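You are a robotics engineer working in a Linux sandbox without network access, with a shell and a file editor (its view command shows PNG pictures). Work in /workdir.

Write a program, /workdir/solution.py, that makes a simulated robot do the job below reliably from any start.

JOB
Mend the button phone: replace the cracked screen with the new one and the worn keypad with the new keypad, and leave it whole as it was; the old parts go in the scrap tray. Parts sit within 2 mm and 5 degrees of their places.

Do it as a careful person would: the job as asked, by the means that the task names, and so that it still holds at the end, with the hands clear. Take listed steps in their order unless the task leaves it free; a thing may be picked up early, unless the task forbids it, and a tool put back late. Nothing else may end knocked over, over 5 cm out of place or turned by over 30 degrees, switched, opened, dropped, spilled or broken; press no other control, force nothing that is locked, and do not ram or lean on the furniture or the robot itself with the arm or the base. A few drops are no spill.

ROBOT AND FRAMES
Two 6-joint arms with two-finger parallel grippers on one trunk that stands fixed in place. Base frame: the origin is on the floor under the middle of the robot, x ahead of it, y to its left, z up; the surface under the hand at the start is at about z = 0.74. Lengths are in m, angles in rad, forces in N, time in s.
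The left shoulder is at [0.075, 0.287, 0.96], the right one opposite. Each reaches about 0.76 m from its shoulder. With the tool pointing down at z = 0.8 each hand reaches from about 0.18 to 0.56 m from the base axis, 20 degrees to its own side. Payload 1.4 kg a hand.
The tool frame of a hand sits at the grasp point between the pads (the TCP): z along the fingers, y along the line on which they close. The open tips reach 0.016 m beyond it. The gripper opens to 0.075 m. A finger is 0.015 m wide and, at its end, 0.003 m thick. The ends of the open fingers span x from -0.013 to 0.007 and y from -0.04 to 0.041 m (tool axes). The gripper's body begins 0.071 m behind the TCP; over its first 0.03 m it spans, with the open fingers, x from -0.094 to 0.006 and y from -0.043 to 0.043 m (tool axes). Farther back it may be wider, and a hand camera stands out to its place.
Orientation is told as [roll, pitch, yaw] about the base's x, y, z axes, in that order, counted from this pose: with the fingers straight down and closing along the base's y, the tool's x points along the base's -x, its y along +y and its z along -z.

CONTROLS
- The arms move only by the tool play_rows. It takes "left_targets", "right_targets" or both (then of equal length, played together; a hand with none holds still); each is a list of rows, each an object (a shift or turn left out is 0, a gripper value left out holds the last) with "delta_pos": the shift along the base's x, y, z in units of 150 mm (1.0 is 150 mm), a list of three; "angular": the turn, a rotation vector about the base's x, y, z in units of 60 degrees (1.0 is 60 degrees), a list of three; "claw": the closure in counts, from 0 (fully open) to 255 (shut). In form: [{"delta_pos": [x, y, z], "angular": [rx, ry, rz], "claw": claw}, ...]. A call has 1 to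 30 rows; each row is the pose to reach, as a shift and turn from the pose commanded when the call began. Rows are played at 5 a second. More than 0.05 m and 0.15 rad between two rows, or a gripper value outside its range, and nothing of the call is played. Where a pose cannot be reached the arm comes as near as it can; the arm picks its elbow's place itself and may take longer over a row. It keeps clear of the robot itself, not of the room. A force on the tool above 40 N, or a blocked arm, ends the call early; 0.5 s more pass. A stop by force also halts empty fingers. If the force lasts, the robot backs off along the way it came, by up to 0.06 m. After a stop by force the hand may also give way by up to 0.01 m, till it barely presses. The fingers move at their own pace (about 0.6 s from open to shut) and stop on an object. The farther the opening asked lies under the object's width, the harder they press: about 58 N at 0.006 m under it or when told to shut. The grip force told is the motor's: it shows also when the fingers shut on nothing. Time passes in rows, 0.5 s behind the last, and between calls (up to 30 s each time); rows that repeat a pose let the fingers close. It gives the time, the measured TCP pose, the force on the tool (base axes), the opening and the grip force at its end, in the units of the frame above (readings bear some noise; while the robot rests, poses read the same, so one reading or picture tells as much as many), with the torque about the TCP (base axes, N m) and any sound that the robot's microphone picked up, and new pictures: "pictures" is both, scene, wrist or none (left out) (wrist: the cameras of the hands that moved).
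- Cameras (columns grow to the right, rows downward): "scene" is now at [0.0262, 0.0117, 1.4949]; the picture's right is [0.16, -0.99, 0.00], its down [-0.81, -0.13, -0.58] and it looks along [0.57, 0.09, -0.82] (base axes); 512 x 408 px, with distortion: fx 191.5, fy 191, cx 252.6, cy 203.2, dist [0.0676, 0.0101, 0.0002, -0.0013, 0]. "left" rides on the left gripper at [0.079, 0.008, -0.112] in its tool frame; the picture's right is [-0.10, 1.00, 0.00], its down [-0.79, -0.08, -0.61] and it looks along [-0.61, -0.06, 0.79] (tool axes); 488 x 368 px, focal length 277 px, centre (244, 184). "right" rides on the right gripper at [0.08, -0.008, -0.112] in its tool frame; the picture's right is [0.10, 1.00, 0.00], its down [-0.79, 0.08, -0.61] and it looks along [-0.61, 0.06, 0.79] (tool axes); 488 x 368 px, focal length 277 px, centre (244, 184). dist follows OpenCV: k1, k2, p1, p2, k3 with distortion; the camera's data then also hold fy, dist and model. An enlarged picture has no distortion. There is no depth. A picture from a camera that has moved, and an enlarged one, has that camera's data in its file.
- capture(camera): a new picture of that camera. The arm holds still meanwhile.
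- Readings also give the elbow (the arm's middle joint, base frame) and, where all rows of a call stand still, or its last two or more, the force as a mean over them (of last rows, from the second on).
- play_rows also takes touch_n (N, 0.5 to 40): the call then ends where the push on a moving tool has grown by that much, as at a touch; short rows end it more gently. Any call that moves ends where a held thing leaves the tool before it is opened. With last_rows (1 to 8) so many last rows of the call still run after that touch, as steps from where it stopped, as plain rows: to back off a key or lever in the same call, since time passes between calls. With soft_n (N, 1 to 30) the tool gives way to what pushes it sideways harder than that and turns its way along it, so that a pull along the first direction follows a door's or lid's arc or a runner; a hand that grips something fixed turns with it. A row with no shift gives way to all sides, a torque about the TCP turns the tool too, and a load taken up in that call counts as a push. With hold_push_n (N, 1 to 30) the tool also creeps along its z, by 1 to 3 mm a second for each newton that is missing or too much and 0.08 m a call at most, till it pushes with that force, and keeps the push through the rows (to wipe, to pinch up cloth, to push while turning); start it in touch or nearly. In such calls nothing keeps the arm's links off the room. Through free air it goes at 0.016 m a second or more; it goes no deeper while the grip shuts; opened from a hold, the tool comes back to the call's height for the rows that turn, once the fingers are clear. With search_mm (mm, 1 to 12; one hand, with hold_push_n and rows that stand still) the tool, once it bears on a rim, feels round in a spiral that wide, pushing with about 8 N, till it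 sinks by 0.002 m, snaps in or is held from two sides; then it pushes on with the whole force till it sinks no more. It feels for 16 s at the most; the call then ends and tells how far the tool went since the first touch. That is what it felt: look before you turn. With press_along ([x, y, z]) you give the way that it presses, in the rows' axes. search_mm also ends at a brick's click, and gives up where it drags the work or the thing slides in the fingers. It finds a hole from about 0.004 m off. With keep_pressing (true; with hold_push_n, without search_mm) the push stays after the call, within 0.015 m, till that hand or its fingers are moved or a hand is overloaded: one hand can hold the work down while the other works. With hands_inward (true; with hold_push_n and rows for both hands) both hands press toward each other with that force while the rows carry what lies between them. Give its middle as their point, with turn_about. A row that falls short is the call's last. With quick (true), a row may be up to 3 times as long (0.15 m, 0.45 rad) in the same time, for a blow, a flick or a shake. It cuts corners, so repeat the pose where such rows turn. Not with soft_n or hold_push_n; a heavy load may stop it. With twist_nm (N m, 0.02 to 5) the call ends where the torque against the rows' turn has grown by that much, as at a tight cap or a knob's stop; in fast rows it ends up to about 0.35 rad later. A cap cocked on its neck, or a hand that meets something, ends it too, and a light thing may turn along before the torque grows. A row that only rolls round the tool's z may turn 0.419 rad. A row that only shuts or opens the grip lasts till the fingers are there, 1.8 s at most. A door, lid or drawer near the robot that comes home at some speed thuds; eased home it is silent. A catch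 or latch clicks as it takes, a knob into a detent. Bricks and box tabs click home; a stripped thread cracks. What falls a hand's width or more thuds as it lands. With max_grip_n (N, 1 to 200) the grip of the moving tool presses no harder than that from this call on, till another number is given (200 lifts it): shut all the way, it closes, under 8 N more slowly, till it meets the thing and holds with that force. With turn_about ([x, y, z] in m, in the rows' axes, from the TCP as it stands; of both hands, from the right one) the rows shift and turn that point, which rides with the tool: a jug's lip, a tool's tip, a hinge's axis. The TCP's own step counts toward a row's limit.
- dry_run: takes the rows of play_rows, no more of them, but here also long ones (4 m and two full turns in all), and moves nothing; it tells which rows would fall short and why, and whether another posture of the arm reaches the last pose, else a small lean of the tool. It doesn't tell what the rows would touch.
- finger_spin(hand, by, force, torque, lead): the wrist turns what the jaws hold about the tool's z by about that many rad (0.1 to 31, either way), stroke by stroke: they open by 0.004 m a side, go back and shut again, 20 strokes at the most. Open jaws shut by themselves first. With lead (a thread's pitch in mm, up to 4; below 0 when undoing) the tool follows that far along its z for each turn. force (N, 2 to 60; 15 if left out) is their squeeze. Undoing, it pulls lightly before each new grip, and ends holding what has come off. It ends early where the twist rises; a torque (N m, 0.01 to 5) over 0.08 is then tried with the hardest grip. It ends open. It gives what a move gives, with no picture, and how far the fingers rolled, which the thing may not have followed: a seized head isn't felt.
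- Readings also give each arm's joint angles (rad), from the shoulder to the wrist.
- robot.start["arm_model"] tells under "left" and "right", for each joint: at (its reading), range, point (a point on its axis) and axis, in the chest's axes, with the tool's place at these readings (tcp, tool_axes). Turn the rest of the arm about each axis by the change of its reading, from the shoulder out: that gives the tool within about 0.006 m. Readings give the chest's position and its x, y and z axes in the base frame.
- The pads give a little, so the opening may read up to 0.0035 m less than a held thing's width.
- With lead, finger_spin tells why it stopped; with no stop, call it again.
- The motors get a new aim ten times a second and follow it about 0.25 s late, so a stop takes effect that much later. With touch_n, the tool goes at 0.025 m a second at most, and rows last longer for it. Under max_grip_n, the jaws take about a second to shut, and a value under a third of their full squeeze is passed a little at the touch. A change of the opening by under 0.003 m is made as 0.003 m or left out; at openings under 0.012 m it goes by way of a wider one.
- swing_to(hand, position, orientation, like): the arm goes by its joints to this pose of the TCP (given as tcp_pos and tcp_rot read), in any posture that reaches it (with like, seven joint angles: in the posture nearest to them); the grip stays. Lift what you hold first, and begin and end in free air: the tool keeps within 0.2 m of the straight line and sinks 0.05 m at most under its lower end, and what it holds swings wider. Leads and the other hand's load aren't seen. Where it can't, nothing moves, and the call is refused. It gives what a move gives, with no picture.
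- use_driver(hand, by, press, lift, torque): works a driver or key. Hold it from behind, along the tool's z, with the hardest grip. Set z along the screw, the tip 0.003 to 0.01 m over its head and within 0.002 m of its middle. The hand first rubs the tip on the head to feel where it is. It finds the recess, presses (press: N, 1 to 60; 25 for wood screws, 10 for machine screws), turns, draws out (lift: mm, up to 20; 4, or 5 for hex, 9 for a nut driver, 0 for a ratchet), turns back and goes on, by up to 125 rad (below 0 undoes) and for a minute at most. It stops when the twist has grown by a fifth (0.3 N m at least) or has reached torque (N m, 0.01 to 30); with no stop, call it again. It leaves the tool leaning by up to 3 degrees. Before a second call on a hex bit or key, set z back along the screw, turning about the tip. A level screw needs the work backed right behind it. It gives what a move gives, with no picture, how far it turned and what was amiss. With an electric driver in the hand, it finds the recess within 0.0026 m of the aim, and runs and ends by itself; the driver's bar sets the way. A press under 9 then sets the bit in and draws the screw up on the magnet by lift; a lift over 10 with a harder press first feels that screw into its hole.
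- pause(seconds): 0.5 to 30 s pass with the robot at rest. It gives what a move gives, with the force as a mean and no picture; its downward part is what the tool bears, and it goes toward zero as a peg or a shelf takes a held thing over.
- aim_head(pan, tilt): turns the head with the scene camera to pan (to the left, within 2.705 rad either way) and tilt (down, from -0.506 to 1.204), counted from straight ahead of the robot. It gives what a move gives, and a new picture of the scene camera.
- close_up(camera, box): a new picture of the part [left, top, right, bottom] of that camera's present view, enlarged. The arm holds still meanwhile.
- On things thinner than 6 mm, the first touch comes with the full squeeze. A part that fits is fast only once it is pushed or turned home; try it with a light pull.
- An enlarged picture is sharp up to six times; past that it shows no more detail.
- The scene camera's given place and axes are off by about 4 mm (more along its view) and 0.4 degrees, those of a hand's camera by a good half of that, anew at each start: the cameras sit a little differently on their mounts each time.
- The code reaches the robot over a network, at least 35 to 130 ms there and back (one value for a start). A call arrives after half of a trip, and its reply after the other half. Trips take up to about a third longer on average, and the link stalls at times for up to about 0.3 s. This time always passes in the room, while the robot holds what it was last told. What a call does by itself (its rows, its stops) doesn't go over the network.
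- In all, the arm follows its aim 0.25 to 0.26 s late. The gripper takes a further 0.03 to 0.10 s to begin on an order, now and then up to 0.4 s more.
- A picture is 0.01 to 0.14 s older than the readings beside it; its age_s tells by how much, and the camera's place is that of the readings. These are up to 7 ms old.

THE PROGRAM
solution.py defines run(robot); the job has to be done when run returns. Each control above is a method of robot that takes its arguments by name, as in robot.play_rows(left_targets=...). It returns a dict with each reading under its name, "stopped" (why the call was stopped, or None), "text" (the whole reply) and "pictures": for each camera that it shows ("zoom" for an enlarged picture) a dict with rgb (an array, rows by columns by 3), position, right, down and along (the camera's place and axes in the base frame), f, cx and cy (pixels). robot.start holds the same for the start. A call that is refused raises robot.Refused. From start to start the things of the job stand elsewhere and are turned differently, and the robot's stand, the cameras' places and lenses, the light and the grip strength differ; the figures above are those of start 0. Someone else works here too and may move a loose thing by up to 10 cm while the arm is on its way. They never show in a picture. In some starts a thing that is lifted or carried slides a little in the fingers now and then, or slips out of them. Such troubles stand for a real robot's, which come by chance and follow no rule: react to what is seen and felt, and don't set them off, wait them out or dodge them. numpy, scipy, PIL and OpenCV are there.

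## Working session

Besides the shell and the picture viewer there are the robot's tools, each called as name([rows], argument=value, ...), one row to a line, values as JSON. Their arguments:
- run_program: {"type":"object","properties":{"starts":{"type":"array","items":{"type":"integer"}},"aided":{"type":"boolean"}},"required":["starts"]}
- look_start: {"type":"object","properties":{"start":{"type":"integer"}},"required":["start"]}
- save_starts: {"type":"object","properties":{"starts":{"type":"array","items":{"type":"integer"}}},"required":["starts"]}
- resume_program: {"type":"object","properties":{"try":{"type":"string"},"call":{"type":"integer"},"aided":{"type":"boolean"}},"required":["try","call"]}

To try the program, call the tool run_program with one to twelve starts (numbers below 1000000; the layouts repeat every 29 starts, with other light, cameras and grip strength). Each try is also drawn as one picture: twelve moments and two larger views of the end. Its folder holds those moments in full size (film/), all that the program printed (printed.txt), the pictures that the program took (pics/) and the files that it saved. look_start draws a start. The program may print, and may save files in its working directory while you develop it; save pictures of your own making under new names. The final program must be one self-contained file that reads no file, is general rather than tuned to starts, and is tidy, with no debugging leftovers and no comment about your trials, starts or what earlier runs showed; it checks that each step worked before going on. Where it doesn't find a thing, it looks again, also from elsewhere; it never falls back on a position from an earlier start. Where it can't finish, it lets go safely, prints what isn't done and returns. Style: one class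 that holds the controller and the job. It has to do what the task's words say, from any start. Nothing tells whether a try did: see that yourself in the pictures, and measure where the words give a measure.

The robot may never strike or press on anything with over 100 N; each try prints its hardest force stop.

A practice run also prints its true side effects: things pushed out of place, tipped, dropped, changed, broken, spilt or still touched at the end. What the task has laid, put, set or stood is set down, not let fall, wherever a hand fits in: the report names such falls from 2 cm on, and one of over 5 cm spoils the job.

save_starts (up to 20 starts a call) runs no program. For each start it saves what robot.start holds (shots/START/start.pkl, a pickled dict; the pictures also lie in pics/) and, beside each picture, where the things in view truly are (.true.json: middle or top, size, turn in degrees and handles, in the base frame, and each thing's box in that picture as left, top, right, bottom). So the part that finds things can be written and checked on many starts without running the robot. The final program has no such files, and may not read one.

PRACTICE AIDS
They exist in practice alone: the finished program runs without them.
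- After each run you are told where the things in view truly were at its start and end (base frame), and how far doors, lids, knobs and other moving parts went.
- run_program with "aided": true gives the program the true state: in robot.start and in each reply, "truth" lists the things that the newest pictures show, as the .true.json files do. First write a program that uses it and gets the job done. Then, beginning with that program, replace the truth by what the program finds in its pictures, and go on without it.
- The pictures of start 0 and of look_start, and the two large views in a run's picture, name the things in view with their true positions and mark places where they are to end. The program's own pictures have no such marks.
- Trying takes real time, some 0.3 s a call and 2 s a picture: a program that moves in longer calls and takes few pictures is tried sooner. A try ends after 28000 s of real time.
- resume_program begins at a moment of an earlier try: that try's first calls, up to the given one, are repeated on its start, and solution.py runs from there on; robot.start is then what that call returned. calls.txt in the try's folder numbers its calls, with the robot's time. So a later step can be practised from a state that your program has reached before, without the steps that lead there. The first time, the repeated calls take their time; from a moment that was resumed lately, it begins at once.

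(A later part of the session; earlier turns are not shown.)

View /tmp/slip161.png

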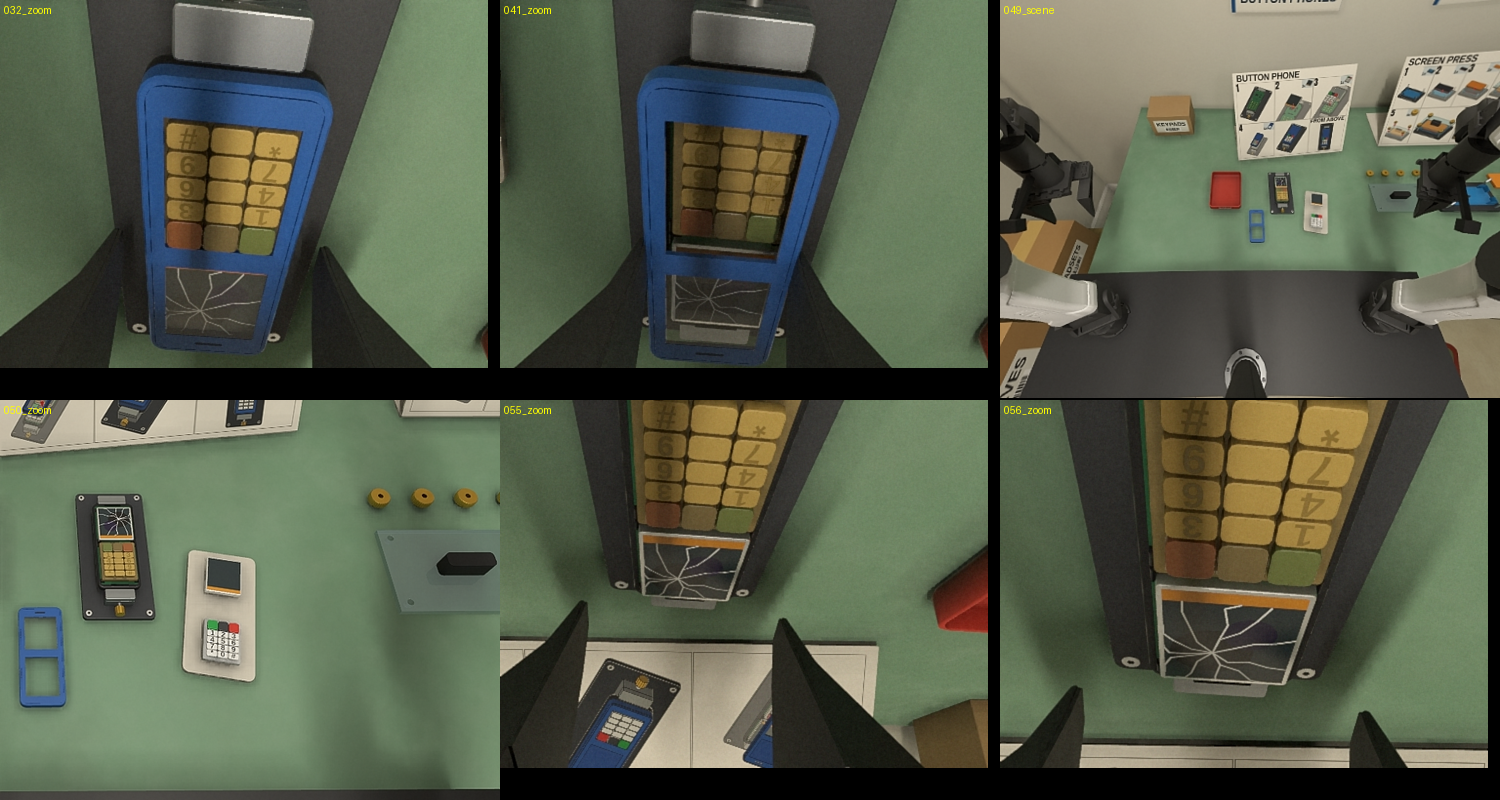

